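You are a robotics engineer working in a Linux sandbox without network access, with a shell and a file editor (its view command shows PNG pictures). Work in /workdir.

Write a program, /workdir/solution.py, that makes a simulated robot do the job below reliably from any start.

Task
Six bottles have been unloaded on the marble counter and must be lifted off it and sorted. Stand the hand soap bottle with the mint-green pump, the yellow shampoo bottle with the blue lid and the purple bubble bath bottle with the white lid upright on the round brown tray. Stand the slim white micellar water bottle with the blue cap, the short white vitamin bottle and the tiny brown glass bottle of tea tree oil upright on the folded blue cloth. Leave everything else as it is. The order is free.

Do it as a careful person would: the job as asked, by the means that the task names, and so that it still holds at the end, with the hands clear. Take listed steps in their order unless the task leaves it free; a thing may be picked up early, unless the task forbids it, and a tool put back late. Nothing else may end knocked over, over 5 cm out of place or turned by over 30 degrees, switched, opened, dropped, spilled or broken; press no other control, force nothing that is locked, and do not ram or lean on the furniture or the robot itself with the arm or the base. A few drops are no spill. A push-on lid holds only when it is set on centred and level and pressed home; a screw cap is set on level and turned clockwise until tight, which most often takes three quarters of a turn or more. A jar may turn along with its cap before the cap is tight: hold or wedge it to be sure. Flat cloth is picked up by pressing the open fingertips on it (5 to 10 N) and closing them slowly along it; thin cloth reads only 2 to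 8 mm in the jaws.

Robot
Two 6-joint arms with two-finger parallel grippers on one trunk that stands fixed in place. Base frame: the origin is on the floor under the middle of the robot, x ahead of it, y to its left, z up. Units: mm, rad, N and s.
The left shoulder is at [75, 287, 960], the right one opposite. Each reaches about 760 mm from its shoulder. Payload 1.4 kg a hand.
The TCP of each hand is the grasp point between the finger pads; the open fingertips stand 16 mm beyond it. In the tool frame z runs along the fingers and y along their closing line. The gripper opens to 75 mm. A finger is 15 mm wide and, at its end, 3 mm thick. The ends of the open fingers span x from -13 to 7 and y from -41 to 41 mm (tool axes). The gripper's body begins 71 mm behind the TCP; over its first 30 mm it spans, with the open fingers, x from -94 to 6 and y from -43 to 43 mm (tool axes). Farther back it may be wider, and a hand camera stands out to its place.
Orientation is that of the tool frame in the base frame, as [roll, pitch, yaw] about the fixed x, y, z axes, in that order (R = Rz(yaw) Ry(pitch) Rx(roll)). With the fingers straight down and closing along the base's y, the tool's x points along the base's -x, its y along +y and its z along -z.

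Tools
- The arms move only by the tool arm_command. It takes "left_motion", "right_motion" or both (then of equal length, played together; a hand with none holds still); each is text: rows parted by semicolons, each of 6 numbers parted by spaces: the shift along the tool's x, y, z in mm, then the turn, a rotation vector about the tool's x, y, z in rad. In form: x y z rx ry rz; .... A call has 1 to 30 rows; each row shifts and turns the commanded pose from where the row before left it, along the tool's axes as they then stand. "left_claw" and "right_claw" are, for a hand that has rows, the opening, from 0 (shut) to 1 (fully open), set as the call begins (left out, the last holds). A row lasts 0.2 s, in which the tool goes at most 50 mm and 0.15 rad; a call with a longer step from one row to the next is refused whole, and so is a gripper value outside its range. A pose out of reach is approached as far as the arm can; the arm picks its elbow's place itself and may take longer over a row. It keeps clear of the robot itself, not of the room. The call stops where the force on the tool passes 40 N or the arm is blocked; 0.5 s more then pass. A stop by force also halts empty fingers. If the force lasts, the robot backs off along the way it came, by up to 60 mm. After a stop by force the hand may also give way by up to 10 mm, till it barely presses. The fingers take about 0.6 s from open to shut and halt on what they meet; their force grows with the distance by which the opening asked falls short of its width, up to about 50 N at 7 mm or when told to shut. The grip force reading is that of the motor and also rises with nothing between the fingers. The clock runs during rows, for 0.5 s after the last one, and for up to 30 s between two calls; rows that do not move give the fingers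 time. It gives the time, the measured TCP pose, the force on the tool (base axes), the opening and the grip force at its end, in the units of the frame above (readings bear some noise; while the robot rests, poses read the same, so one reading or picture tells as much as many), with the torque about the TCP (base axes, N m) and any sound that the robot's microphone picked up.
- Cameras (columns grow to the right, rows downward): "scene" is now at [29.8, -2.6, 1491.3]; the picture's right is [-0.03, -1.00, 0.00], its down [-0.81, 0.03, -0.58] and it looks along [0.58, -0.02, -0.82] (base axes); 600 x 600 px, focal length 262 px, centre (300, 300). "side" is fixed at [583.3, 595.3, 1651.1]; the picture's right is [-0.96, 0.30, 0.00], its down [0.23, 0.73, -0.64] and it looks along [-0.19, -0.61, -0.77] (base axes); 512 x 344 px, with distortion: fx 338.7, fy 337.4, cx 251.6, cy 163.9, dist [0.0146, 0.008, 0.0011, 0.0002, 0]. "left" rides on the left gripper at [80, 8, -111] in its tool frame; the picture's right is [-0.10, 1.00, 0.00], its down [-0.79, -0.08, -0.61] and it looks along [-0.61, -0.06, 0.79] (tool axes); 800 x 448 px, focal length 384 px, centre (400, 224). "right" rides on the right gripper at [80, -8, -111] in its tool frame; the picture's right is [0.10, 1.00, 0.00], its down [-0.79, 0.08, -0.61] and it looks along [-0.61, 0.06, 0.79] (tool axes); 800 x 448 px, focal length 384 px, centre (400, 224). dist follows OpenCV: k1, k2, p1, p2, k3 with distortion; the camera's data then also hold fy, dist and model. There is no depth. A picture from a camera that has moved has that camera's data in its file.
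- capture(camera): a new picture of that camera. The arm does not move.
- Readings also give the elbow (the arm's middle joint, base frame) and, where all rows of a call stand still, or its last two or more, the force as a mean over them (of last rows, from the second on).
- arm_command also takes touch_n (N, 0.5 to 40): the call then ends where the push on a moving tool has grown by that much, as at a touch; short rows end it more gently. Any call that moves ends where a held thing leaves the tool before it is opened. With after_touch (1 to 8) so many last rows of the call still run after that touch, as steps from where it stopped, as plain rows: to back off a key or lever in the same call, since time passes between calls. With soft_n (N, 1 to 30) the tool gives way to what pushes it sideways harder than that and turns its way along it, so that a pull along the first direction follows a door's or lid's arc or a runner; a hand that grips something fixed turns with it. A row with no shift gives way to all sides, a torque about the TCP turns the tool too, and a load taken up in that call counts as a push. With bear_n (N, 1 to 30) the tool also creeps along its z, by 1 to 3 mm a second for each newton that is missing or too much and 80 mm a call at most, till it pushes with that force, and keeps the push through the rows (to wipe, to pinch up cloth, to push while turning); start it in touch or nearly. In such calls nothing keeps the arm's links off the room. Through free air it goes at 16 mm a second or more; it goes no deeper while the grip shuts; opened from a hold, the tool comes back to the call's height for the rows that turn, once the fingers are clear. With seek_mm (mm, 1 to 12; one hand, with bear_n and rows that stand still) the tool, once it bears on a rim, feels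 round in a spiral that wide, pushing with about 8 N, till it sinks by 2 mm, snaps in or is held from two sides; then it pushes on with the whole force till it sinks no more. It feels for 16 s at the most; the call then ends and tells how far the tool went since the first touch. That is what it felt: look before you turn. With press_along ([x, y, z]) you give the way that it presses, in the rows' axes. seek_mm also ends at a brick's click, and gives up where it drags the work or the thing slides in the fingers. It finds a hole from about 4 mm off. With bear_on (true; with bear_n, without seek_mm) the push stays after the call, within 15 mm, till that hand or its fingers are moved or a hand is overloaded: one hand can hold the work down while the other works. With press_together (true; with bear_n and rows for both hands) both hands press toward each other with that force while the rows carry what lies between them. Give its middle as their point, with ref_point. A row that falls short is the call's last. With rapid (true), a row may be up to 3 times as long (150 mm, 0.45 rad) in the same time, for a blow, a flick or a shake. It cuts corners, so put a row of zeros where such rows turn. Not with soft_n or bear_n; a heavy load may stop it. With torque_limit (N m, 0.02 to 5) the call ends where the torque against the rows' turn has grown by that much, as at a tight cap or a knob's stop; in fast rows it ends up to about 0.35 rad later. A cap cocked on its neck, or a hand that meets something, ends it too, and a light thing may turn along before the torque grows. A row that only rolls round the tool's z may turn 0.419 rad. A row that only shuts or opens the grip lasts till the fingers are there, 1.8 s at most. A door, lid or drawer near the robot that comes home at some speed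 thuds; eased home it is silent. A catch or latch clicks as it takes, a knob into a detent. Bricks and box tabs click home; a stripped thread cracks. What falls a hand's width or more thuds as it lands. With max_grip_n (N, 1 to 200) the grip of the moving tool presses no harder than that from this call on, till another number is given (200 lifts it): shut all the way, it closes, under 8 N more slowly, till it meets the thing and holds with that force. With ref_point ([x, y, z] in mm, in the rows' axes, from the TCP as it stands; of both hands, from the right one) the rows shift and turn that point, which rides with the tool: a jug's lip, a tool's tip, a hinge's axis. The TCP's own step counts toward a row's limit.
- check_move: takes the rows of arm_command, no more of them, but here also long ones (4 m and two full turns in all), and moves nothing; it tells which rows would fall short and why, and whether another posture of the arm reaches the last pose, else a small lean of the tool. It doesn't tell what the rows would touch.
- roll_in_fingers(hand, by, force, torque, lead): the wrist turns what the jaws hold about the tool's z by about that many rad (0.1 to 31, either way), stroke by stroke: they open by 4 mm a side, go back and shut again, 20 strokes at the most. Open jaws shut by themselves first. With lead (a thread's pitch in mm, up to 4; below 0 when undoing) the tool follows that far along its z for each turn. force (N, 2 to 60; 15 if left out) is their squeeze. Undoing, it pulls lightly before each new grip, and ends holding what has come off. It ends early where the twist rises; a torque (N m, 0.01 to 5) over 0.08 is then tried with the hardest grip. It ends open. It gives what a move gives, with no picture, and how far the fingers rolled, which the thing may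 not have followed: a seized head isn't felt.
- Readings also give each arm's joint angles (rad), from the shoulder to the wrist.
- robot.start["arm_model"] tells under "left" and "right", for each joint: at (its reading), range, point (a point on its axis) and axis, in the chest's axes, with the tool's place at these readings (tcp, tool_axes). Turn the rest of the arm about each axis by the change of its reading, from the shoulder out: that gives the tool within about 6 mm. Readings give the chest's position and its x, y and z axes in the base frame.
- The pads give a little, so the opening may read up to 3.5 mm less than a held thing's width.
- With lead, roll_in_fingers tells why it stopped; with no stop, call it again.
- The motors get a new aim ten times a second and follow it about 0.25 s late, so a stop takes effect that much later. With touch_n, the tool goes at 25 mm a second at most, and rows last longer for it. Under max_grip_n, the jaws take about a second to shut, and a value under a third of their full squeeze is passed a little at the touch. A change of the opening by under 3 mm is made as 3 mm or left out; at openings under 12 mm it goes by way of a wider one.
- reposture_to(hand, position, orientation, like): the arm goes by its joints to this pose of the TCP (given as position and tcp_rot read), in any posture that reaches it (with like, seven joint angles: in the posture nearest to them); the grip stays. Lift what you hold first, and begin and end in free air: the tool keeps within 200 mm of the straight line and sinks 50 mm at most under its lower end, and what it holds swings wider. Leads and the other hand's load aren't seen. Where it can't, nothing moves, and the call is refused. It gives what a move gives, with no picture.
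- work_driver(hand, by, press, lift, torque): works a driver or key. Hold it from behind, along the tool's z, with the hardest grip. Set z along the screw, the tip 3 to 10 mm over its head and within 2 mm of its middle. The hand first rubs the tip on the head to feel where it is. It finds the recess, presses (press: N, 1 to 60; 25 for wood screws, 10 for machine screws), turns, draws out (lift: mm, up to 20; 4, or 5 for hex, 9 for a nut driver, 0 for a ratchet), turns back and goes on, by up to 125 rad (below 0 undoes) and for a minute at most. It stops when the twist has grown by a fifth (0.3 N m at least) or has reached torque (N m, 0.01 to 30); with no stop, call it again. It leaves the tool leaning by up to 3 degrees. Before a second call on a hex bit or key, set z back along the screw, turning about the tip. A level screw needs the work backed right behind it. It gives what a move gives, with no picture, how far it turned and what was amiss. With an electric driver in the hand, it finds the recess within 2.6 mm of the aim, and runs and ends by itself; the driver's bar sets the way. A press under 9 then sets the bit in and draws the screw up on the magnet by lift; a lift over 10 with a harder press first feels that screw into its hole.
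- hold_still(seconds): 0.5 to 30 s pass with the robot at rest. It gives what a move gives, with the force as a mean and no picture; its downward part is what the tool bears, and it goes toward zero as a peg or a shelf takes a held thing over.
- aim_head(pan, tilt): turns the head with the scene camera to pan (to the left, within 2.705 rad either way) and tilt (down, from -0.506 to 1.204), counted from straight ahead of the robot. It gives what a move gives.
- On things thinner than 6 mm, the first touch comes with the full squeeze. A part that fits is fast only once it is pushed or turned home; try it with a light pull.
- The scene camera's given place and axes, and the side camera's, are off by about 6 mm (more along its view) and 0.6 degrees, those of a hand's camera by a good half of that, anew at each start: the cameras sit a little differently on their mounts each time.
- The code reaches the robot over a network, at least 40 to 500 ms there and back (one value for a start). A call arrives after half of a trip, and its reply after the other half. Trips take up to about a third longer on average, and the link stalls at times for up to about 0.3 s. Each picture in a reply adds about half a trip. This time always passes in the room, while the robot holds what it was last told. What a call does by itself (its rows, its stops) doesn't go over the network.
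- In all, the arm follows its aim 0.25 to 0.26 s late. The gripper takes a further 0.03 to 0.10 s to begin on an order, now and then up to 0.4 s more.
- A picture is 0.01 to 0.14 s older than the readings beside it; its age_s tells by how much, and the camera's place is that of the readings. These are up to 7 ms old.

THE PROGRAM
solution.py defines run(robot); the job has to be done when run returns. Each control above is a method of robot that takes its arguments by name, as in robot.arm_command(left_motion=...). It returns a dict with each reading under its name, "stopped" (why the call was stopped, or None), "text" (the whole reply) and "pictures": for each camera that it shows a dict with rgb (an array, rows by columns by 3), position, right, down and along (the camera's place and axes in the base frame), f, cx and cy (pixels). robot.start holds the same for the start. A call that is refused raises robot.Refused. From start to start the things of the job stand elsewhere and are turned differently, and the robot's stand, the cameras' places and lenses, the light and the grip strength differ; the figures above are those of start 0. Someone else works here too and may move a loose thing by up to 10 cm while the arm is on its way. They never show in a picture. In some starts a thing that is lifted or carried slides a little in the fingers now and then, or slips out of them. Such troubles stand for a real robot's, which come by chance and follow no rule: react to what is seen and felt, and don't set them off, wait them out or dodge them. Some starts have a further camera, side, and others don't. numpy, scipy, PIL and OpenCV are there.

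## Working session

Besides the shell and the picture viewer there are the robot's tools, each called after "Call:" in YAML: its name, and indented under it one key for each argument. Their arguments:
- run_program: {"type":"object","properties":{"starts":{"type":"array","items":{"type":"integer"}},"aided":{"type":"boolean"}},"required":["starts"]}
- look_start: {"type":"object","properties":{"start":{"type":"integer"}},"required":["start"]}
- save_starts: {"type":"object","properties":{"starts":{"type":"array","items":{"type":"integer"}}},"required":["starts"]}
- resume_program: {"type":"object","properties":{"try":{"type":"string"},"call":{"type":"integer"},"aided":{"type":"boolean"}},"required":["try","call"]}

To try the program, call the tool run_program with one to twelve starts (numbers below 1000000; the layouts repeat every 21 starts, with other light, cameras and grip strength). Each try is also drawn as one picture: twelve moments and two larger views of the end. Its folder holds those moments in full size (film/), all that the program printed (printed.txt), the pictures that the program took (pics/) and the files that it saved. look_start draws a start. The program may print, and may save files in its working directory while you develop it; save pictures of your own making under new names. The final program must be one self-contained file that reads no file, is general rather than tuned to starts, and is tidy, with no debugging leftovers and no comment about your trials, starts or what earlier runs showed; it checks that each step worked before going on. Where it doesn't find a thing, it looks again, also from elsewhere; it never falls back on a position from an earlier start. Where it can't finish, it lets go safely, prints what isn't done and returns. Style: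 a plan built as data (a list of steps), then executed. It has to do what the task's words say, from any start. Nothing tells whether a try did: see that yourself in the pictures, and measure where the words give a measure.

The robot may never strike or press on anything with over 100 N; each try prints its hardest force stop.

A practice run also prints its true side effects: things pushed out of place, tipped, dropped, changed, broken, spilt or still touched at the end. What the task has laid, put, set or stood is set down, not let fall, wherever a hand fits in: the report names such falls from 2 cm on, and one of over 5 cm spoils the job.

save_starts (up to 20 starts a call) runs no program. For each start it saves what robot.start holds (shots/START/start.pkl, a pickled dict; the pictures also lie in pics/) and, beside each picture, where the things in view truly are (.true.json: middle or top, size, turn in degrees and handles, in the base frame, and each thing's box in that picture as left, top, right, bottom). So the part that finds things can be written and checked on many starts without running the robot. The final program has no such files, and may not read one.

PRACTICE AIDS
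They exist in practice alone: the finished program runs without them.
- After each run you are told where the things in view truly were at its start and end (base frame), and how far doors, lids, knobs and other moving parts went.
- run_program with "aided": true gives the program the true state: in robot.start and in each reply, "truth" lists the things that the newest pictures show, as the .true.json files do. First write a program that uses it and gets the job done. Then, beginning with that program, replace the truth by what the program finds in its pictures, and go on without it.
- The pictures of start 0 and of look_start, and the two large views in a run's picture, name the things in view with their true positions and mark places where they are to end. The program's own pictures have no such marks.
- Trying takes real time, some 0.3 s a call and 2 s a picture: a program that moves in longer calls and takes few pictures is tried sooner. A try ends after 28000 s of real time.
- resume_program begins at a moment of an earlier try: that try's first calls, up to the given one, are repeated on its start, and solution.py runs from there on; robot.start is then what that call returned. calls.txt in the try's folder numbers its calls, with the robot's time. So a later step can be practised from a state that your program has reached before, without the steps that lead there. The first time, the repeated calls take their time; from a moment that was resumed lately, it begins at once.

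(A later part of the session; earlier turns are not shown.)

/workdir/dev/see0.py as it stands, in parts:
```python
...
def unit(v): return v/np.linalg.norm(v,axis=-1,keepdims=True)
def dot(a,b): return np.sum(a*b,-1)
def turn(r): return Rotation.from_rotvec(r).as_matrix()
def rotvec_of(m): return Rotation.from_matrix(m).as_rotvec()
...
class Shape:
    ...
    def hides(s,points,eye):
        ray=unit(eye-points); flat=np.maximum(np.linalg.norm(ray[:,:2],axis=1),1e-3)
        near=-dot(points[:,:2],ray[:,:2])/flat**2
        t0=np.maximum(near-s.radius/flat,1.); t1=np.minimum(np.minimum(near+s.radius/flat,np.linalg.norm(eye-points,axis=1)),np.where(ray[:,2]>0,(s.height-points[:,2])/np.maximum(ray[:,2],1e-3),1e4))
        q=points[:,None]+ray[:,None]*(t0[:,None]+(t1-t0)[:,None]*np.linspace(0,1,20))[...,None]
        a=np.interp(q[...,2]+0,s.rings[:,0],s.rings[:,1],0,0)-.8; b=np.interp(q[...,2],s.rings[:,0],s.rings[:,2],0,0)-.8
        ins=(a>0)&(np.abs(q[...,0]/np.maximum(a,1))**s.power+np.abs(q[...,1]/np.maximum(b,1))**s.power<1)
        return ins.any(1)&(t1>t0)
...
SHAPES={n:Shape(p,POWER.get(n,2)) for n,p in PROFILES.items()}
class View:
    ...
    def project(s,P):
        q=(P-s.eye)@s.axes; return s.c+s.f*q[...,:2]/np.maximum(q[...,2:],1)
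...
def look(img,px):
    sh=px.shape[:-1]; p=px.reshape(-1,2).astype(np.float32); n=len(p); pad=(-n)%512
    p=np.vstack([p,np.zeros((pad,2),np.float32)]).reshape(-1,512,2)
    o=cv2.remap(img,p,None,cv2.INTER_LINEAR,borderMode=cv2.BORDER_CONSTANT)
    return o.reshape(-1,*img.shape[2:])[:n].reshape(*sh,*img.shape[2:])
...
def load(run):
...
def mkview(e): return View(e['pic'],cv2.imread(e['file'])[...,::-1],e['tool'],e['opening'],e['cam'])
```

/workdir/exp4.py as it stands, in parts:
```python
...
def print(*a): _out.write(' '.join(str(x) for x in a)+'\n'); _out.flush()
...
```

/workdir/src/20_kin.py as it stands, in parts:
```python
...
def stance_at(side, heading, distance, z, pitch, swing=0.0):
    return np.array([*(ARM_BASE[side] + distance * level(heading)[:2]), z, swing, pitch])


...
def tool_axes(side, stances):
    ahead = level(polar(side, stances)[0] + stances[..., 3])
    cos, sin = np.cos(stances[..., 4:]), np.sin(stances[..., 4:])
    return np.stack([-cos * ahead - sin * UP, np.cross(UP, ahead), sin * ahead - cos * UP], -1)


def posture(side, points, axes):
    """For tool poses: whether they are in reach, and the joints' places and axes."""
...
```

View /workdir/v/a.png

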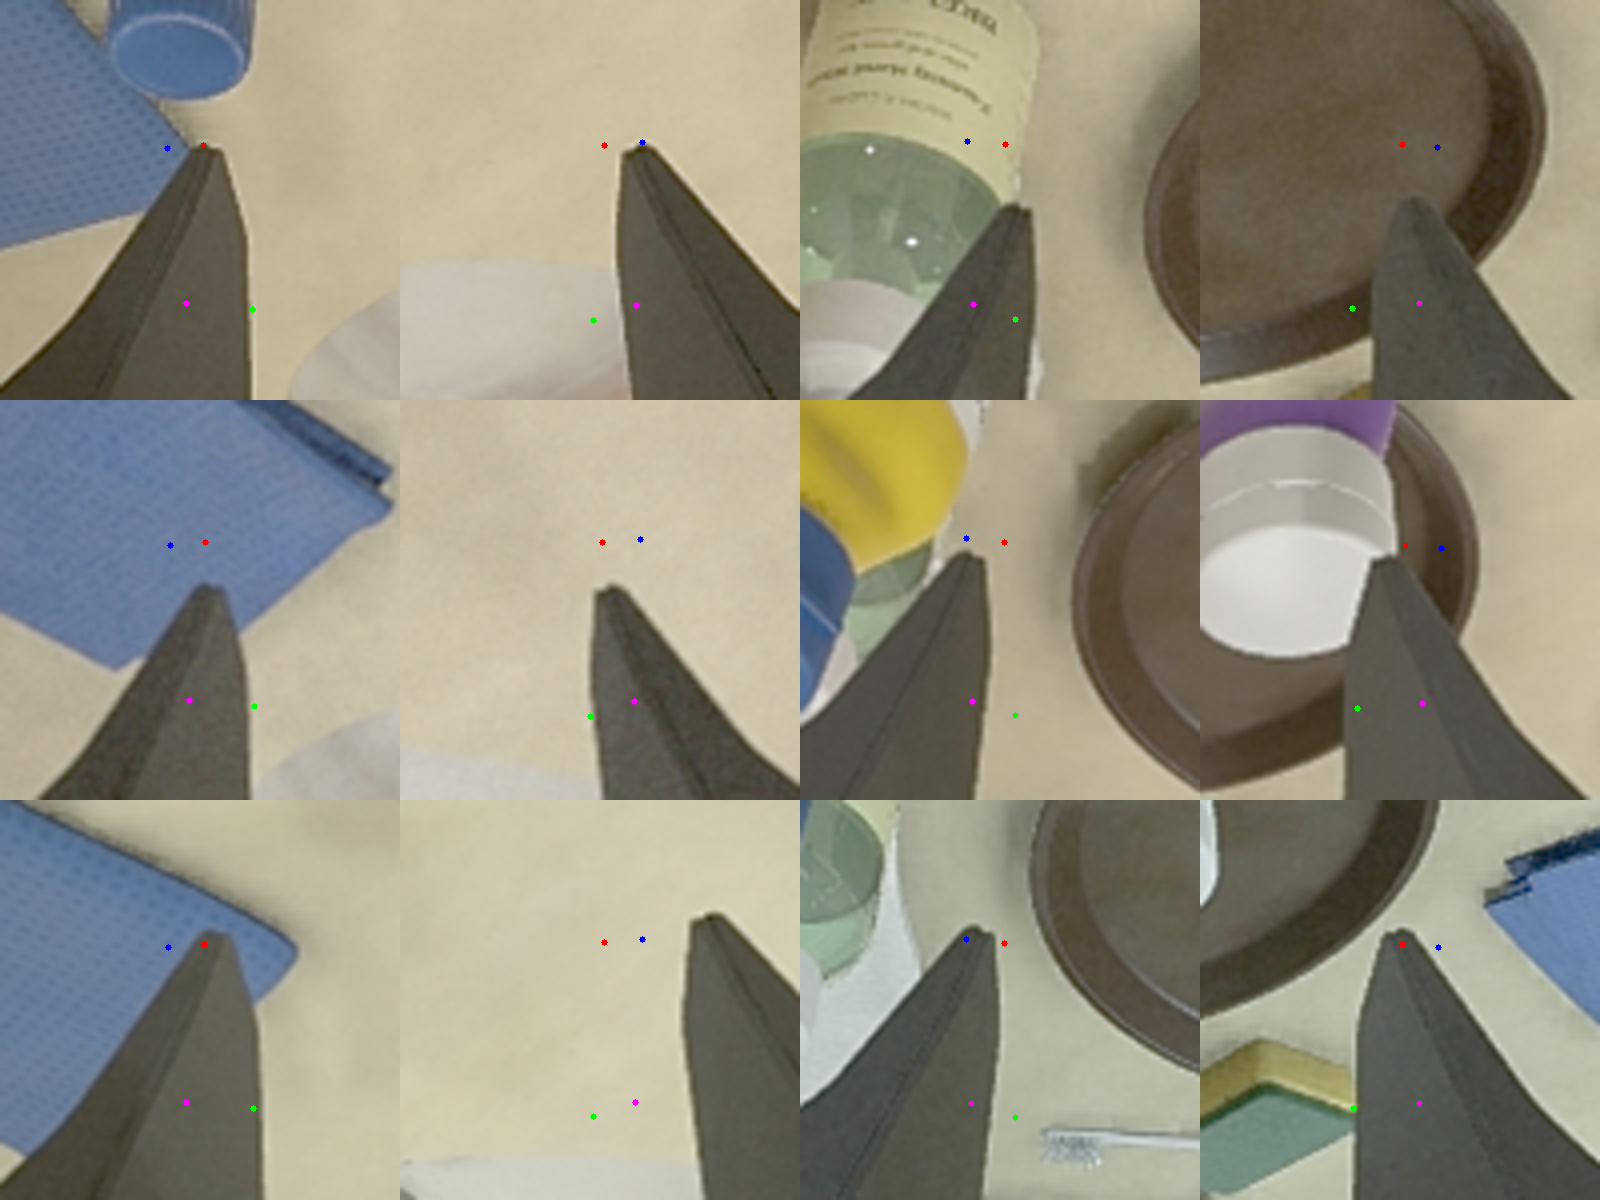

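```bash
cd /workdir && cat > dev/fing.py <<'E'
exec(open('dev/see0.py').read())
from scipy.optimize import minimize
D=[]
for f in sorted(glob.glob('dev/fits/*.pkl')):
    E=pickle.load(open(f,'rb'))
    for cam in('left','right'):
        es=[e for e in E if e['cam']==cam]; groups=[[e for e in es if e['tag'].split()[0] in('survey','far') and e['opening']>74.5][:3]]
        groups+=[[e] for e in es if e['tag'] in('lift oil','lift bubble','back oil')]
        G=[]
        for g in groups:
            e=g[0]; v=mkview(e); im=np.mean([mkview(x).im.mean(-1) for x in g],0).astype(np.float32)
            G.append((np.log(im+15),e['opening'],v.rgb))
        e=groups[0][0]; v=mkview(e); D.append(dict(cam=cam,f=f,G=G,eye=(v.eye-e['tool'][0])@e['tool'][1],axes=e['tool'][1].T@v.axes,fc=(v.f,v.c),shift=np.zeros(3)))
def samples(V,op):
    pts=np.concatenate([np.linspace(a,b,n+2)[1:-1] for a,b,n in zip(V,V[1:],(12,8,2,4,14))]); tan=np.concatenate([np.tile(b-a,(n,1)) for a,b,n in zip(V,V[1:],(12,8,2,4,14))])
    return np.concatenate([(pts+[0,op/2,0])*[1,s,1] for s in(1,-1)]),np.concatenate([tan*[1,s,1]*s for s in(1,-1)])
def proj(d,P,shift):
    q=(P-d['eye']-shift)@d['axes']; return d['fc'][1]+d['fc'][0]*q[...,:2]/q[...,2:]
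def score(d,V,shifts,w,G):
    sc=0
    for im,op,_ in G:
        P,T=samples(V,op); t=unit(proj(d,P+.01*T,0)-proj(d,P,0)); n=t[:,::-1]*[-1,1]
        px=proj(d,P[None],shifts[:,None]); sc=sc+np.tanh(2.5*(look(im,px+w*n)-look(im,px-w*n))).mean(1)
    return sc
def calib(d,V):
    s=np.zeros(3); g=np.array(list(itertools.product(range(-6,7),repeat=3)))
    for step,w in((1.6,4),(.5,2),(.15,1)):
        S=s+g*step; sc=score(d,V,S,w,d['G'][:1]); s=S[sc.argmax()]
    return s,sc.max()
V=np.array([(4,30,-52),(3,9,-6),(5,2.5,16),(5,0,16),(-6,0,16),(-40,0,-50)],float)
for it in range(4):
    for d in D: d['shift'],d['sc']=calib(d,V)
    m=np.mean([d['shift'] for d in D],0); print('mean',m,'sd',np.std([d['shift'] for d in D],0),'score',np.mean([d['sc'] for d in D]))
    for d in D: d['shift']=d['shift']-m*[1,0,1]
    V=V-m*[1,0,1]
    def mk(x):
        W=V.copy(); W[:3]+=x[:9].reshape(3,3); W[3,[0,2]]+=x[[6,8]]; W[4:,[0,2]]+=x[9:13].reshape(2,2); return W
    w=(4,2.5,1.5,1.)[it]
    r=minimize(lambda x:-np.mean([score(d,mk(x),d['shift'][None],w,d['G'])[0] for d in D])+1e-3*(x**2).sum(),np.zeros(13),method='Powell',options=dict(maxiter=2,xtol=.05))
    V=mk(r.x); print(V.round(1).tolist())
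for d in D: d['shift'],d['sc']=calib(d,V); print(d['f'][9:-4],d['cam'],d['shift'],round(d['sc'],2))
pickle.dump({(d['f'],d['cam']):d['shift'] for d in D},open('dev/mounts.pkl','wb'))
ims=[]
for d in D[4:6]+D[10:12]:
    im,op,rgb=d['G'][0 if len(ims)<2 else 1]; im=(255*(rgb[...,::-1]/255.)**.6).astype(np.uint8).copy()
    for p in proj(d,samples(V,op)[0],d['shift']): cv2.circle(im,tuple((p+.5).astype(int)),1,(0,0,255),-1)
    ims.append(im)
cv2.imwrite('v/a.png',np.vstack([np.hstack(ims[:2]),np.hstack(ims[2:])]))
E
time python3 dev/fing.py
```

```text
mean [ 0.3 -0.6 -0.1] sd [3.4 2.  3.1] score 0.42544875
[[0.5, 29.1, -50.5], [2.7, 8.8, -6.5], [5.5, 3.9, 13.9], [5.5, 0.0, 13.9], [-7.1, 0.0, 14.9], [-43.5, 0.0, -46.9]]
mean [ 0.  -0.6 -1.4] sd [3.3 2.  2.9] score 0.71026
[[0.9, 27.9, -48.3], [2.2, 8.6, -5.2], [5.3, 3.4, 15.2], [5.3, 0.0, 15.2], [-6.8, 0.0, 14.9], [-44.4, 0.0, -43.5]]
mean [-0.5 -0.6 -0.4] sd [3.3 1.9 2.9] score 0.7788871
[[1.1, 27.7, -47.4], [2.5, 8.3, -5.5], [5.5, 3.3, 15.0], [5.5, 0.0, 15.0], [-6.3, 0.0, 13.6], [-43.5, 0.0, -41.1]]
mean [-0.3 -0.6 -0.6] sd [3.2 2.  2.9] score 0.80024385
[[1.1, 26.9, -45.4], [2.8, 8.1, -5.3], [5.6, 3.2, 15.2], [5.6, 0.0, 15.2], [-6.4, 0.0, 13.6], [-42.1, 0.0, -38.5]]
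005_start1 left [-5.7 -1.2  4.5] 0.87
005_start1 right [-0.3 -0.7 -2.5] 0.64
005_start4 left [3.  1.5 1.8] 0.86
005_start4 right [-3.1  0.2  0.8] 0.85
006_start10 left [-1.4  4.3 -0.7] 0.75
006_start10 right [ 0.1 -1.5  3.5] 0.7
006_start11 left [-7.1 -5.7  5.9] 0.86
006_start11 right [-1.1  1.2 -4.2] 0.86
006_start12 left [-3.2  0.3 -2.6] 0.83
006_start12 right [-1.1 -0.5 -3.4] 0.83
006_start2 left [-1.1 -2.  -1.6] 0.88
006_start2 right [ 6.2 -2.2 -2.9] 0.78
006_start3 left [0.5 0.5 3. ] 0.75
006_start3 right [ 3.2 -3.7  2.9] 0.75
006_start5 left [-1.  -1.8 -0.5] 0.87
006_start5 right [-1.   1.1 -0.1] 0.78
006_start6 left [ 5.  -0.2 -3.3] 0.87
006_start6 right [ 1.6  2.2 -3.6] 0.87
006_start7 left [-2.4 -0.5 -1.5] 0.88
006_start7 right [4.7 0.3 1.1] 0.83
006_start8 left [ 3.7 -1.3 -4.3] 0.84
006_start8 right [-4.2 -1.1  4.7] 0.77
006_start9 left [-1.6 -1.8 -0.9] 0.84
006_start9 right [-0.1 -1.5  0.1] 0.81
real	0m12.984s
user	0m12.525s
sys	0m1.128s
```

View /workdir/v/a.png

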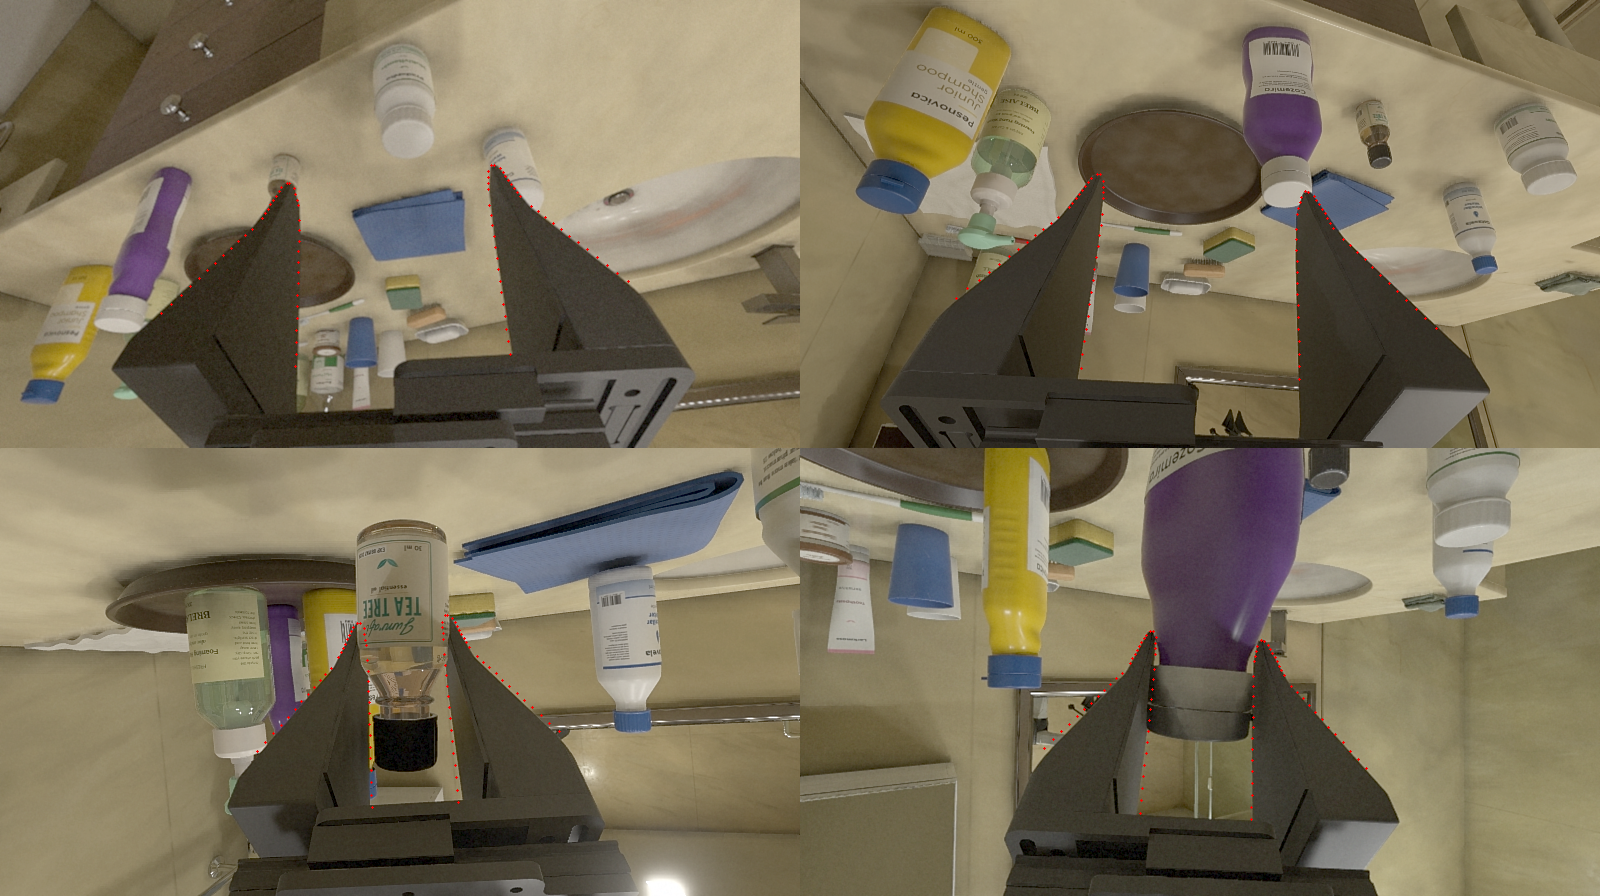

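```bash
cd /workdir && cat > dev/err.py <<'E'
exec(open('dev/see0.py').read())
M=pickle.load(open('dev/mounts.pkl','rb'))
def errors(f,cam):
    out=[]
    for e in pickle.load(open(f,'rb')):
        if e['cam']!=cam: continue
        sp=e['fit']['support']; tot=sum(b for a,b in sp.values())
        if tot<400 or sum(a*b for a,b in sp.values())/tot<.75 or e['fit']['sd'][:3].max()>2.5: continue
        v=mkview(e); p,R=e['tool']; dR=e['fit']['axes']@v.axes.T
        tp=e['fit']['eye']-dR@(v.eye+R@M[f,cam]-p)
        out.append((e,tp-p,rotvec_of(dR)))
    return out
if __name__=='__main__':
  for s,cam in((3,'right'),(3,'left'),(7,'right'),(11,'left')):
    print('##',s,cam)
    for e,d,r in errors(f'dev/fits/006_start{s}.pkl',cam):
        R=e['tool'][1]; h=np.arctan2(-R[0,1],R[1,1]); F=turn([0,0,h])
        print('%-15s'%e['tag'],d@F,np.degrees(r@F),np.round(np.degrees(e['read'][cam+'_joint angles']))[[0,1,3,4,5,6]].astype(int),e['fit']['sd'][:3].max().round(1))
E
python3 dev/err.py
```

```text
## 3 right
survey          [-3.6 -2.7 -6.8] [-0.7  4.9  0.6] [11 -6 87 78 90  0] 0.9
far bubble      [-5.3 -9.8 -9.4] [-1.   4.8  0.6] [29  0 81 77 90  0] 0.7
pre bubble      [  7.4  -9.9 -23.2] [-1.6  5.8  0.5] [ 29 -18 144 -16  90   0] 0.6
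far bubble      [-5.6 -9.6 -9.1] [-1.   4.8  0.6] [29  1 80 77 90  0] 0.7
pre bubble      [ -0.7  -8.5 -24.8] [-3.6  3.5  0.6] [ 30 -19 144 -16  90   0] 0.7
far bubble      [-5.8 -9.6 -9.7] [-0.9  4.8  0.7] [30 -1 82 77 90  0] 0.7
far shampoo     [-4.7  3.5 -7.5] [-0.4  4.5  0.8] [-4  5 76 77 90  0] 1.0
far soap        [ 0.4 -1.8 -8.7] [-0.4  5.4  0.8] [-1 27 47 82 90  0] 0.9
## 3 left
survey          [-2.  -6.5  3.9] [ 1.7 -4.4 -0.6] [20 -3 92 72 91  0] 0.6
survey          [-1.4  3.4  2.8] [ 0.6 -4.1 -0.7] [-8 -4 93 72 91  1] 0.9
far vitamin     [-3.3 -1.7  3.3] [ 1.2 -4.6 -0.4] [11 -9 97 70 90  0] 0.5
pre vitamin     [-5.7 -1.9 11. ] [ 0.9 -4.1  0.3] [ 11  -4 149 -17  90   0] 0.3
near vitamin    [-3.9 -2.3 11.3] [ 0.9 -4.1  0.2] [ 12   5 145 -23  90   0] 0.4
back vitamin    [-3.9 -6.   7.9] [ 1.2 -5.1  0.4] [ 8 44 81  1 90  0] 0.6
far oil         [ 0.1 -5.4  4.4] [ 1.2 -4.1 -0.3] [25  0 89 69 90  0] 1.2
pre oil         [-4.4 -6.4 11.9] [ 1.1 -3.7 -0. ] [ 25   8 144 -26  90   0] 0.5
near oil        [-4.1 -6.6 12.1] [ 1.2 -3.4  0. ] [ 25  16 138 -28  90   0] 0.4
lift oil        [-2.9 -3.6  8.8] [ 0.9 -4.6 -0.4] [ 25  18 125 -17  90   0] 0.7
over oil        [-8.2 -6.  11.6] [-1.1 -2.  -0.4] [ 18  65  42  21 109  14] 0.5
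far micellar    [-0.2  3.   4.2] [ 0.9 -3.7 -0.6] [-18  26  56  75  90   0] 1.3
pre micellar    [-3.9  2.9 10.1] [ 0.6 -3.3 -0.1] [-19  24 107   1  90   0] 0.6
near micellar   [-2.4  1.4 12.7] [ 1.1 -0.8  1.2] [-19  31 101   0  90   0] 0.8
back micellar   [-3.9 -3.4  8. ] [ 1.2 -4.5 -0. ] [11 32 94  6 90  0] 0.4
## 7 right
survey          [-3.  -3.2 -5.4] [-0.1  1.9 -1.3] [11 -6 86 78 90  0] 0.5
far bubble      [-2.8 -3.  -5.6] [-0.1  1.8 -1.3] [11 -8 88 78 90  0] 0.5
pre bubble      [ 0.8 -3.  -9.4] [ 0.6  2.2 -0.8] [ 11 -33 138  23  90   0] 0.4
near bubble     [-0.5 -3.5 -8.7] [ 0.6  2.  -1. ] [ 11 -26 138  16  90   0] 0.4
back bubble     [ 8.6 -4.2 -7.9] [ 1.4  3.5 -0.6] [16 26 86 17 90  0] 1.0
far shampoo     [-1.3  2.5 -6.4] [ 0.5  2.  -1.2] [-14  -7  88  78  90   0] 0.8
pre shampoo     [ 5.8  1.8 -9.6] [ 1.1  2.6 -0.8] [-14 -26 132  21  90   0] 0.7
near shampoo    [ 4.5  2.7 -9.4] [ 1.   2.5 -0.9] [-14 -19 131  14  90   0] 0.6
over shampoo    [ -4.9  -1.2 -15.7] [ 3.3  0.5 -3. ] [ 6 42 49 34 90  0] 1.9
back shampoo    [ 5.3  0.8 -9.9] [ 1.2  2.6 -1.3] [ 6 23 85 19 90  0] 0.8
far soap        [ 0.6  1.2 -4.8] [ 0.4  2.3 -0.8] [-11  16  61  80  90   0] 1.0
pre soap        [ 8.6  2.  -3.5] [0.6 4.  0.1] [-11   9 138 -33  90   0] 0.5
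near soap       [ 7.1  3.6 -7.4] [ 1.1  3.1 -0. ] [-11  17 133 -35  90   0] 0.5
back soap       [ 6.6 -1.9 -9.1] [ 0.9  2.9 -0.4] [ 11  12 139 -38  90   0] 0.6
## 11 left
survey          [-2.6  2.1 -4.1] [ 1.2  1.3 -0.6] [21 -4 92 72 91  1] 0.5
survey          [-2.1  1.  -4.2] [ 0.3  1.5 -0.9] [-8 -5 93 72 90  0] 0.8
far vitamin     [-3.   0.4 -3.8] [ 0.8  1.3 -0.2] [ -4 -11  98  70  90   0] 0.7
pre vitamin     [-0.8  0.9 -6.7] [0.5 1.7 0. ] [ -4  -6 146  -7  90   0] 0.5
near vitamin    [-1.7  1.8 -8.2] [ 1.1  0.3 -1. ] [ -4   4 142 -12  90   0] 0.4
far oil         [-1.5  4.4 -5.1] [ 1.2  1.6 -0.1] [34 -3 93 69 90  0] 0.9
pre oil         [ 0.   5.1 -6.7] [ 1.2  1.7 -0.3] [ 34   6 135  -4  90   0] 0.5
near oil        [-0.9  6.  -5.7] [1.6 2.7 0. ] [ 34  14 131  -7  90   0] 0.5
over oil        [ 0.2  2.2 -6.6] [ 0.9  2.  -0.9] [20 52 59 27 98  8] 0.4
back oil        [ 0.2  4.  -7.3] [ 1.   1.8 -0.1] [21 41 84 14 99  9] 0.5
far micellar    [-1.5  0.  -2.4] [ 0.3  2.1 -0.6] [-7  9 80 70 91  0] 1.1
pre micellar    [ 2.4 -1.5 -6.2] [ 0.8  2.2 -0.5] [ -8  10 126  -5  90   0] 0.5
near micellar   [ 2.  -1.9 -6. ] [ 0.9  2.2 -0.5] [ -8  17 121  -6  90   0] 0.5
back micellar   [ 1.7  2.8 -8.1] [ 1.   1.7 -0.1] [ 15  19 114  -1  90   0] 0.4
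```

```bash
cd /workdir && cat > dev/err2.py <<'E'
exec(open('dev/err.py').read().split("if __name__")[0])
exec(open('src/20_kin.py').read())
def jac(cam,p,R):
    _,piv,hin=posture(cam,p,R); return np.vstack([np.hstack([np.cross(hin,p-piv).T,np.eye(3)]),np.hstack([hin.T,np.zeros((3,3))])])
W=np.array([1,1,1,150,150,150.]); allres=[]; X=[]
for f in sorted(glob.glob('dev/fits/*.pkl')):
    for cam in('left','right'):
        Es=errors(f,cam)
        J=np.array([jac(cam,*e['tool']) for e,d,r in Es]); y=np.array([np.r_[d,r] for e,d,r in Es]); w=np.ones(len(Es))
        prior=np.diag(1/np.array([.05]*6+[30]*3))*1.5
        for it in range(5):
            A=(J*W[:,None]*w[:,None,None]).reshape(-1,9); x=np.linalg.lstsq(np.vstack([A,prior]),np.r_[(y*W*w[:,None]).ravel(),np.zeros(9)],rcond=None)[0]
            res=y-J@x; w=1/np.sqrt(1+(np.linalg.norm(res*W,axis=1)/3)**2)
        print(f[13:-4].ljust(8),cam[0],len(Es),'off',np.degrees(x[:6]),'t',x[6:],'raw',np.sqrt((y[:,:3]**2).mean(0)),'res',np.median(np.abs(res),0)*1.5*[1,1,1,57,57,57]); X.append(x)
        for (e,d,r),q in zip(Es,res):
            R=e['tool'][1]; F=turn([0,0,np.arctan2(-R[0,1],R[1,1])]); allres.append((e['tag'].split()[0],cam,e['tag'],np.r_[q[:3]@F,np.degrees(q[3:]@F)]))
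X=np.array(X); print('mean',np.degrees(X[:,:6].mean(0)),X[:,6:].mean(0),'sd',np.degrees(X[:,:6].std(0)),X[:,6:].std(0))
for cam in('left','right'):
  for k in('survey','far','pre','near','lift','over','back'):
    a=np.array([r for t,c,_,r in allres if t==k and c==cam])
    if len(a): print(cam,k,len(a),np.median(a,0),np.median(np.abs(a-np.median(a,0)),0)*1.5)
pickle.dump(X,open('dev/X.pkl','wb'))
E
python3 dev/err2.py
```

```text
start1   l 14 off [-0.2 -0.1 -0.1 -0.2  1.4  1.8] t [-3.2 -3.1 -2. ] raw [1.9 1.3 1.1] res [1.1 1.  1.  0.4 0.4 0.3]
start1   r 14 off [ 1.  -0.1 -0.4  1.3 -2.3 -3. ] t [ 3.9  1.4 -3. ] raw [2.4 2.1 3.2] res [1.1 0.7 1.2 0.5 0.5 0.3]
start4   l 15 off [-0.4 -0.5  0.6  2.8  1.2  0. ] t [13.2 -1.1 -3.2] raw [4.2 5.4 9.5] res [2.9 1.3 1.1 0.4 0.4 0.3]
start4   r 13 off [ 0.  -0.1 -0.8 -1.9  1.5  1.6] t [-10.1  -4.8  -5.4] raw [3.  2.5 6.8] res [2.3 1.6 0.9 0.4 0.4 0.5]
start10  l 19 off [-0.3  0.3 -0.7  2.   1.2  1.1] t [ 3.4 -1.6 -4. ] raw [3.3 2.3 6.8] res [2.  1.5 2.2 0.4 0.7 0.5]
start10  r 16 off [ 0.5 -0.1 -0.6 -1.3 -0.6 -0.7] t [-6.9 -0.6 -1.8] raw [1.7 2.1 6.9] res [1.7 0.8 1.  0.4 0.7 0.3]
start11  l 14 off [-0.  -0.1 -0.2  2.   0.5  0.8] t [ 6.3 -0.8 -3.7] raw [2.  2.8 6. ] res [1.1 1.1 1.4 0.4 0.6 0.4]
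start11  r 13 off [ 0.2 -0.5  0.2 -3.2  2.6  2.5] t [ -9.3 -11.    0.2] raw [ 4.4  2.7 13.3] res [3.7 1.4 2.2 0.2 0.4 0.4]
start12  l 12 off [ 1.4 -0.6  0.4 -5.6 -3.3  1.8] t [-22.7  -1.5   2.2] raw [ 5.6  7.  13.5] res [0.9 1.2 0.9 0.1 0.7 0.1]
start12  r 15 off [ 0.6  0.  -0.8 -0.1 -0.5 -0.6] t [-3.4 -2.4 -3.9] raw [2.5 1.7 2.8] res [1.7 1.2 0.9 0.5 0.7 0.6]
start2   l 16 off [-0.4 -0.2 -0.4 -2.5  2.2  0.4] t [-13.4  -3.3  -1.6] raw [2.6 4.3 7.7] res [1.6 1.1 0.8 0.1 0.3 0.3]
start2   r 16 off [ 0.3 -0.2 -0.4  2.2 -0.7  5.7] t [ 7.7 -4.1 -5. ] raw [4.5 3.1 7.1] res [2.  0.7 1.8 0.6 0.4 0.5]
start3   l 15 off [-0.6 -0.3  0.2 -3.6  1.1  0.3] t [-15.8   0.9  -0.2] raw [4.7 3.6 9. ] res [1.1 1.3 1.  0.4 0.6 0.2]
start3   r 8 off [-0.1 -0.8  0.8  4.9 -0.4 -1.1] t [20.2  3.  -4.3] raw [ 4.6  7.8 14.1] res [0.8 1.2 1.1 0.3 0.4 0.3]
start5   l 16 off [ 0.2 -0.1 -0.3 -2.1  0.5  0.9] t [-11.1  -2.3  -2.6] raw [2.3 2.9 4.1] res [0.9 1.  0.8 0.3 0.4 0.2]
start5   r 16 off [ 0.4 -0.2 -0.4  1.3  0.2 -2.6] t [ 6.3 -2.4 -6. ] raw [7.4 2.6 5.1] res [1.8 1.4 2.  0.7 0.6 0.5]
start6   l 15 off [ 0.4  0.4 -1.1  1.1 -1.5 -6.3] t [-0.7  6.9 -3.4] raw [2.7 1.  2.5] res [1.1 1.1 1.1 0.4 0.6 0.2]
start6   r 15 off [ 0.4 -0.5  0.3  2.9 -1.5 -1.9] t [13.7  3.7 -4.1] raw [ 7.   4.1 10.1] res [3.1 1.5 1.5 0.5 0.5 0.8]
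start7   l 15 off [-0.1  0.  -0.1  0.1  1.2 -0.7] t [-0.7 -2.3 -2.2] raw [4.2 1.7 3.6] res [2.3 1.8 1.7 0.2 0.6 0.2]
start7   r 14 off [ 0.6 -0.4 -0.4  3.  -0.5  1.6] t [11.5 -3.9 -5.7] raw [5.3 2.2 8.5] res [1.7 1.  1.1 0.3 0.6 0.3]
start8   l 18 off [ 0.4  0.3 -0.3  1.5 -1.2 -2.3] t [ 3.6  2.5 -2.2] raw [1.8 2.1 5.2] res [1.1 0.8 1.3 0.2 0.2 0.3]
start8   r 15 off [-0.2 -0.4 -0.1 -1.5  1.1  1.6] t [-6.3 -3.1 -2.8] raw [3.7 2.5 7.3] res [1.  1.  1.4 0.5 0.7 0.2]
start9   l 19 off [-0.4 -0.4  0.5 -3.2  2.2  1. ] t [-12.5  -2.5  -1.3] raw [3.9 2.9 5.5] res [1.  2.1 1.4 0.4 0.5 0.2]
start9   r 15 off [ 0.3 -0.4 -0.3  0.7  0.3  2. ] t [ 4.1 -4.6 -4.1] raw [6.8 1.5 3.3] res [3.6 1.7 2.3 0.6 0.8 0.6]
mean [ 0.2 -0.2 -0.2  0.   0.2  0.2] [-0.9 -1.5 -2.9] sd [0.5 0.3 0.5 2.5 1.5 2.3] [10.4  3.4  1.9]
left survey 24 [-1.  -0.7 -0.   0.2 -0.5 -0.1] [0.9 1.7 0.7 0.7 0.3 0.3]
left far 37 [-0.1 -0.1  0.3  0.1 -0.2  0.2] [1.  0.9 1.  0.3 0.3 0.2]
left pre 37 [-0.   0.   0.4 -0.   0.  -0. ] [1.4 1.1 0.8 0.2 0.3 0.1]
left near 36 [-0.4 -0.   0.6  0.   0.1 -0. ] [1.5 1.1 0.7 0.3 0.5 0.3]
left lift 19 [ 0.2  0.8 -0.7 -0.1  0.1  0. ] [1.6 2.7 2.2 0.2 0.6 0.4]
left over 9 [ 0.  -0.8 -0.5  0.1  0.4 -0.4] [1.5 1.1 2.2 0.6 0.4 0.4]
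left back 25 [ 0.7  0.2 -1.4  0.1 -0.1  0.1] [0.6 1.3 0.8 0.3 0.3 0.3]
right survey 12 [-1.3  0.6 -0.6 -0.1 -0.3 -0.3] [0.5 0.5 0.4 0.2 0.1 0.1]
right far 39 [-0.5  0.  -0.7  0.2 -0.2 -0.2] [1.1 1.5 0.6 0.4 0.3 0.3]
right pre 36 [ 0.3  0.3  0.2 -0.2  0.3  0. ] [2.  0.7 1.4 0.4 0.5 0.4]
right near 34 [ 0.2  0.5  0.7 -0.2  0.3 -0.1] [1.  0.8 1.5 0.3 0.3 0.3]
right lift 12 [-1.7  1.1 -1.6 -0.2  0.7 -0.3] [1.1 1.  1.9 0.5 0.3 0.3]
right over 5 [ 3.8  3.8 -7.9  2.3 -1.8  1.3] [5.2 1.  0.3 1.6 0.4 3.6]
right back 32 [ 2.4 -1.   0.  -0.   0.6  0.1] [3.  1.2 2.6 0.4 1.  0.9]
```

```bash
cd /workdir
cat > dev/err3.py <<'E'
exec(open('dev/err.py').read().split("if __name__")[0])
exec(open('src/20_kin.py').read())
def jac(cam,p,R):
    _,piv,hin=posture(cam,p,R); return np.vstack([np.hstack([np.cross(hin,p-piv).T,np.eye(3)]),np.hstack([hin.T,np.zeros((3,3))])])
X=pickle.load(open('dev/X.pkl','rb')); i=0; out=[]
for f in sorted(glob.glob('dev/fits/*.pkl')):
    st=pickle.load(open('shots/%s/start.pkl'%f.split('start')[1][:-4],'rb'))
    for cam in('left','right'):
        p=np.array(st[cam+'_position']); R=Rotation.from_euler('xyz',st[cam+'_tcp_rot']).as_matrix()
        out.append((jac(cam,p,R)@X[i])[:3]); i+=1
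        if i<5: print(p,out[-1])
print(np.mean(out,0),np.std(out,0))
E
python3 dev/err3.py
cat > dev/col.py <<'E'
exec(open('dev/see0.py').read())
import collections
acc=collections.defaultdict(list); rng=np.random.default_rng(0)
def feats(im):
    l=np.log(im+10); return np.stack([l.mean(-1),l[...,0]-l[...,2],l[...,1]-(l[...,0]+l[...,2])/2],-1)
refs=[]
for f in sorted(glob.glob('dev/fits/*.pkl')):
    first={}
    for e in pickle.load(open(f,'rb')):
        v=mkview(e); v.eye,v.axes,v.pivot=e['fit']['eye'],e['fit']['axes'],e['fit']['pivot']; F=feats(v.im)
        s=F[::4,::4][v.free[::4,::4]>.5]; b=s[s[:,0]>np.median(s[:,0])]; ref=np.median(b,0)
        G=np.stack(np.meshgrid(np.arange(420,760,10.),np.arange(-350,300,10.),[800.]),-1).reshape(-1,3); px=v.project(G); ok=look(v.free,px)>.99
        cref=np.median(look(F,px[ok]),0) if ok.sum()>200 else None
        first.setdefault(e['cam'],cref); refs.append((f,e['cam'],e['tag'],ref,cref,first[e['cam']]))
        sp=e['fit']['support']; tot=sum(b for a,b in sp.values())
        if tot<300 or sum(a*b for a,b in sp.values())/tot<.75: continue
        P=e['fit']['poses']; R=np.r_[ref,first[e['cam']]]
        kind='scene' if e['cam']=='scene' else 'high' if e['tag'].split()[0] in('survey','far') else 'low'
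        acc['bg',kind].append(np.hstack([s[rng.choice(len(s),150)],np.tile(R,(150,1))]))
        for n,(pt,ax) in P.items():
            if sp[n][0]<.7: continue
            sh=SHAPES[n]; eye=(v.eye-pt)@ax; w=dot(sh.area,unit(eye-sh.mid)); w=np.where(w>.35*np.linalg.norm(sh.area,axis=-1),w,0)
            for c in np.unique(sh.colours):
                ww=(w*(sh.colours==c)[:,None]).ravel()
                if ww.sum()<=0: continue
                p=sh.mid.reshape(-1,3)[rng.choice(len(ww),25,p=ww/ww.sum())]; W=p@ax.T+pt; ok=~sh.hides(p,eye)&(look(v.free,v.project(W))>.99)
                for o,(p2,a2) in P.items():
                    if o!=n and SHAPES[o].height>30: ok&=~SHAPES[o].hides((W-p2)@a2,(v.eye-p2)@a2)
                if ok.any(): acc[n+' '+c,kind].append(np.hstack([look(F,v.project(W[ok])),np.tile(R,(ok.sum(),1))]))
pickle.dump(({k:np.concatenate(v) for k,v in acc.items()},refs),open('dev/col.pkl','wb'))
E
python3 dev/col.py; python3 - <<'E'
import pickle,numpy as np
np.set_printoptions(precision=2,suppress=True,linewidth=200)
A,refs=pickle.load(open('/workdir/dev/col.pkl','rb'))
for r in refs[:14]: print(r[1],r[2].ljust(14),r[3],r[4])
def st(x): m=np.median(x,0); return m,(np.percentile(x,84,0)-np.percentile(x,16,0))/2
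for n in sorted({k[0] for k in A}):
    a=np.concatenate([A[k] for k in A if k[0]==n]); print(n.ljust(16),'perpic',*st(a[:,:3]-a[:,3:6]),' first',*st(a[:,:3]-a[:,6:9]))
E
```

```text
[ 254.5   94.8 1024.3] [-0.2 -0.1 -2.2]
[ 245.5 -484.1 1022.1] [-0.1 -0.4  0.9]
[ 255.7   99.2 1023.7] [ 2.9  9.5 -2.2]
[ 242.1 -481.3 1022.3] [ 1.1 -6.7 -3.7]
[ 0.2 -0.6 -1.5] [2.4 5.8 1.3]
left survey         [4.81 0.4  0.1 ] [4.59 0.4  0.09]
left survey         [4.91 0.41 0.1 ] [4.7  0.39 0.09]
right survey         [4.78 0.43 0.11] [4.61 0.43 0.11]
scene clear          [4.55 0.4  0.12] [4.69 0.38 0.1 ]
left far vitamin    [4.84 0.4  0.1 ] [4.61 0.4  0.09]
left pre vitamin    [4.86 0.4  0.1 ] [4.6  0.4  0.09]
left near vitamin   [4.78 0.4  0.1 ] [4.5  0.41 0.09]
left lift vitamin   [4.76 0.4  0.1 ] [4.55 0.41 0.09]
left carry vitamin  [4.73 0.4  0.1 ] [3.89 0.41 0.09]
left back vitamin   [4.65 0.41 0.1 ] [3.99 0.4  0.09]
scene clear          [4.55 0.4  0.12] [4.7  0.38 0.1 ]
right far bubble     [4.74 0.43 0.11] [4.57 0.43 0.11]
right pre bubble     [4.66 0.44 0.11] [4.32 0.42 0.1 ]
right near bubble    [4.69 0.44 0.11] [4.33 0.41 0.09]
bg               perpic [-0.24  0.01  0.  ] [0.4  0.18 0.06]  first [-0.18  0.04  0.02] [0.44 0.19 0.06]
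bubble plab      perpic [-0.28 -0.26 -0.09] [0.46 0.18 0.26]  first [-0.2  -0.23 -0.07] [0.46 0.18 0.26]
bubble purple    perpic [-0.76 -0.52 -0.57] [0.27 0.13 0.15]  first [-0.68 -0.5  -0.55] [0.26 0.13 0.15]
bubble white     perpic [ 0.09 -0.25 -0.07] [0.26 0.06 0.02]  first [ 0.18 -0.22 -0.05] [0.28 0.07 0.02]
cloth blue       perpic [-0.54 -0.9  -0.15] [0.37 0.22 0.02]  first [-0.41 -0.88 -0.14] [0.36 0.22 0.03]
micellar blue    perpic [-0.74 -1.09 -0.13] [0.34 0.23 0.03]  first [-0.61 -1.08 -0.12] [0.3  0.23 0.03]
micellar white   perpic [-0.02 -0.2  -0.06] [0.24 0.08 0.02]  first [ 0.12 -0.18 -0.04] [0.23 0.08 0.02]
oil amber        perpic [-0.75  0.11 -0.01] [0.24 0.12 0.03]  first [-0.63  0.12 -0.  ] [0.22 0.12 0.03]
oil black        perpic [-1.27 -0.17 -0.06] [0.36 0.1  0.03]  first [-1.13 -0.15 -0.05] [0.35 0.1  0.03]
oil tan          perpic [-0.28 -0.05 -0.02] [0.2  0.09 0.02]  first [-0.15 -0.05 -0.01] [0.2  0.1  0.02]
shampoo blue     perpic [-0.79 -1.13 -0.13] [0.22 0.3  0.04]  first [-0.71 -1.08 -0.11] [0.22 0.32 0.03]
shampoo yellow   perpic [-0.44  1.26  0.51] [0.28 0.46 0.21]  first [-0.34  1.3   0.54] [0.26 0.46 0.2 ]
shampoo ylab     perpic [-0.3   0.15  0.04] [0.44 0.82 0.32]  first [-0.2   0.18  0.07] [0.45 0.82 0.33]
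soap green       perpic [-0.36 -0.16  0.09] [0.21 0.07 0.05]  first [-0.32 -0.14  0.11] [0.21 0.07 0.05]
soap label       perpic [-0.14  0.07  0.07] [0.27 0.06 0.02]  first [-0.06  0.09  0.09] [0.26 0.06 0.02]
soap mint        perpic [-0.12 -0.39  0.15] [0.31 0.08 0.03]  first [-0.09 -0.36  0.17] [0.32 0.09 0.03]
soap white       perpic [ 0.08 -0.22 -0.07] [0.22 0.06 0.02]  first [ 0.16 -0.19 -0.06] [0.22 0.06 0.02]
tray brown       perpic [-1.16  0.14 -0.02] [0.35 0.1  0.03]  first [-1.05  0.15 -0.01] [0.35 0.09 0.03]
vitamin white    perpic [-0.04 -0.23 -0.06] [0.28 0.08 0.02]  first [ 0.08 -0.22 -0.05] [0.29 0.08 0.02]
```

```bash
cd /workdir && cat > dev/err4.py <<'E'
exec(open('dev/see0.py').read())
exec(open('src/20_kin.py').read())
def jac(cam,p,R):
    _,piv,hin=posture(cam,p,R); return np.vstack([np.hstack([np.cross(hin,p-piv).T,np.eye(3)]),np.hstack([hin.T,np.zeros((3,3))])])
X=pickle.load(open('dev/X.pkl','rb')); best=[]
for h in(-.3,-.15,0,.15,.3):
 for r in(200,250,300,350,400):
  for z in(900,950,1000,1050):
   for p in(0,.1,.2):
    s=stance_at('left',h,r,z,p); o=X@jac('left',s[:3],tool_axes('left',s))[:3].T; best.append((np.linalg.norm(o.std(0)),h,r,z,p,o.mean(0),o.std(0)))
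for b in sorted(best,key=lambda b:b[0])[:4]: print(b)
E
python3 dev/err4.py; python3 - <<'E'
import pickle,numpy as np,cv2
A,refs=pickle.load(open('/workdir/dev/col.pkl','rb'))
cols={'bg':(160,160,160),'bubble purple':(160,0,160),'bubble white':(0,0,0),'cloth blue':(255,100,0),'micellar blue':(200,0,0),'micellar white':(0,0,255),'vitamin white':(0,120,255),'oil amber':(0,80,160),'oil black':(60,60,60),'oil tan':(100,150,200),'shampoo yellow':(0,200,220),'soap green':(0,140,0),'soap label':(0,255,150),'soap mint':(200,255,0),'tray brown':(0,0,110),'shampoo blue':(255,0,0)}
out=[]
for kind in('high','low','scene'):
    row=[]
    for j,(lo,hi) in((2,(-.8,.8)),(0,(-2.2,1))):
        im=np.full((400,800,3),255,np.uint8)
        for n,c in cols.items():
            a=A.get((n,kind)); 
            if a is None: continue
            a=a[np.random.permutation(len(a))[:6000 if n=='bg' else 500]]; f=a[:,:3]-a[:,3:6]
            x=np.arcsinh(f[:,1]*3)/2.5; y=np.arcsinh(f[:,2]*8)/3.5 if j==2 else f[:,0]
            for u,v in zip(400+x*400,400-(y-lo)/(hi-lo)*400): cv2.circle(im,(int(u),int(v)),1,c,-1)
        for t in(-1.5,-1,-.5,-.2,0,.2,.5,1,1.5): cv2.putText(im,str(t),(int(400+np.arcsinh(t*3)/2.5*400),395),0,.4,(0,0,0))
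        for t in((-.6,-.3,-.1,0,.1,.3,.6) if j==2 else (-2,-1.5,-1,-.5,0,.5)): cv2.putText(im,str(t),(0,int(400-((np.arcsinh(t*8)/3.5 if j==2 else t)-lo)/(hi-lo)*400)),0,.4,(0,0,0))
        cv2.putText(im,kind,(30,15),0,.6,(0,0,0)); row.append(im)
    out.append(np.hstack(row))
im=np.vstack(out)
for i,(n,c) in enumerate(cols.items()): cv2.putText(im,n,(660,220+12*i),0,.4,c)
cv2.imwrite('/workdir/v/a.png',im)
E
```

```text
(np.float64(1.980746589983642), 0, 350, 1050, 0, array([-0.9,  0.1, -1.2]), array([1.4, 0.8, 1.2]))
(np.float64(2.007232891901221), 0, 350, 1050, 0.1, array([-0.8,  0.1, -1.1]), array([1.4, 0.8, 1.2]))
(np.float64(2.0227371704326074), 0, 350, 1000, 0, array([-0.5,  0.1, -1.1]), array([1.5, 0.8, 1.1]))
(np.float64(2.0242579575477877), 0, 400, 1000, 0, array([-0.7,  0.3, -1. ]), array([1.5, 0.6, 1.3]))
```

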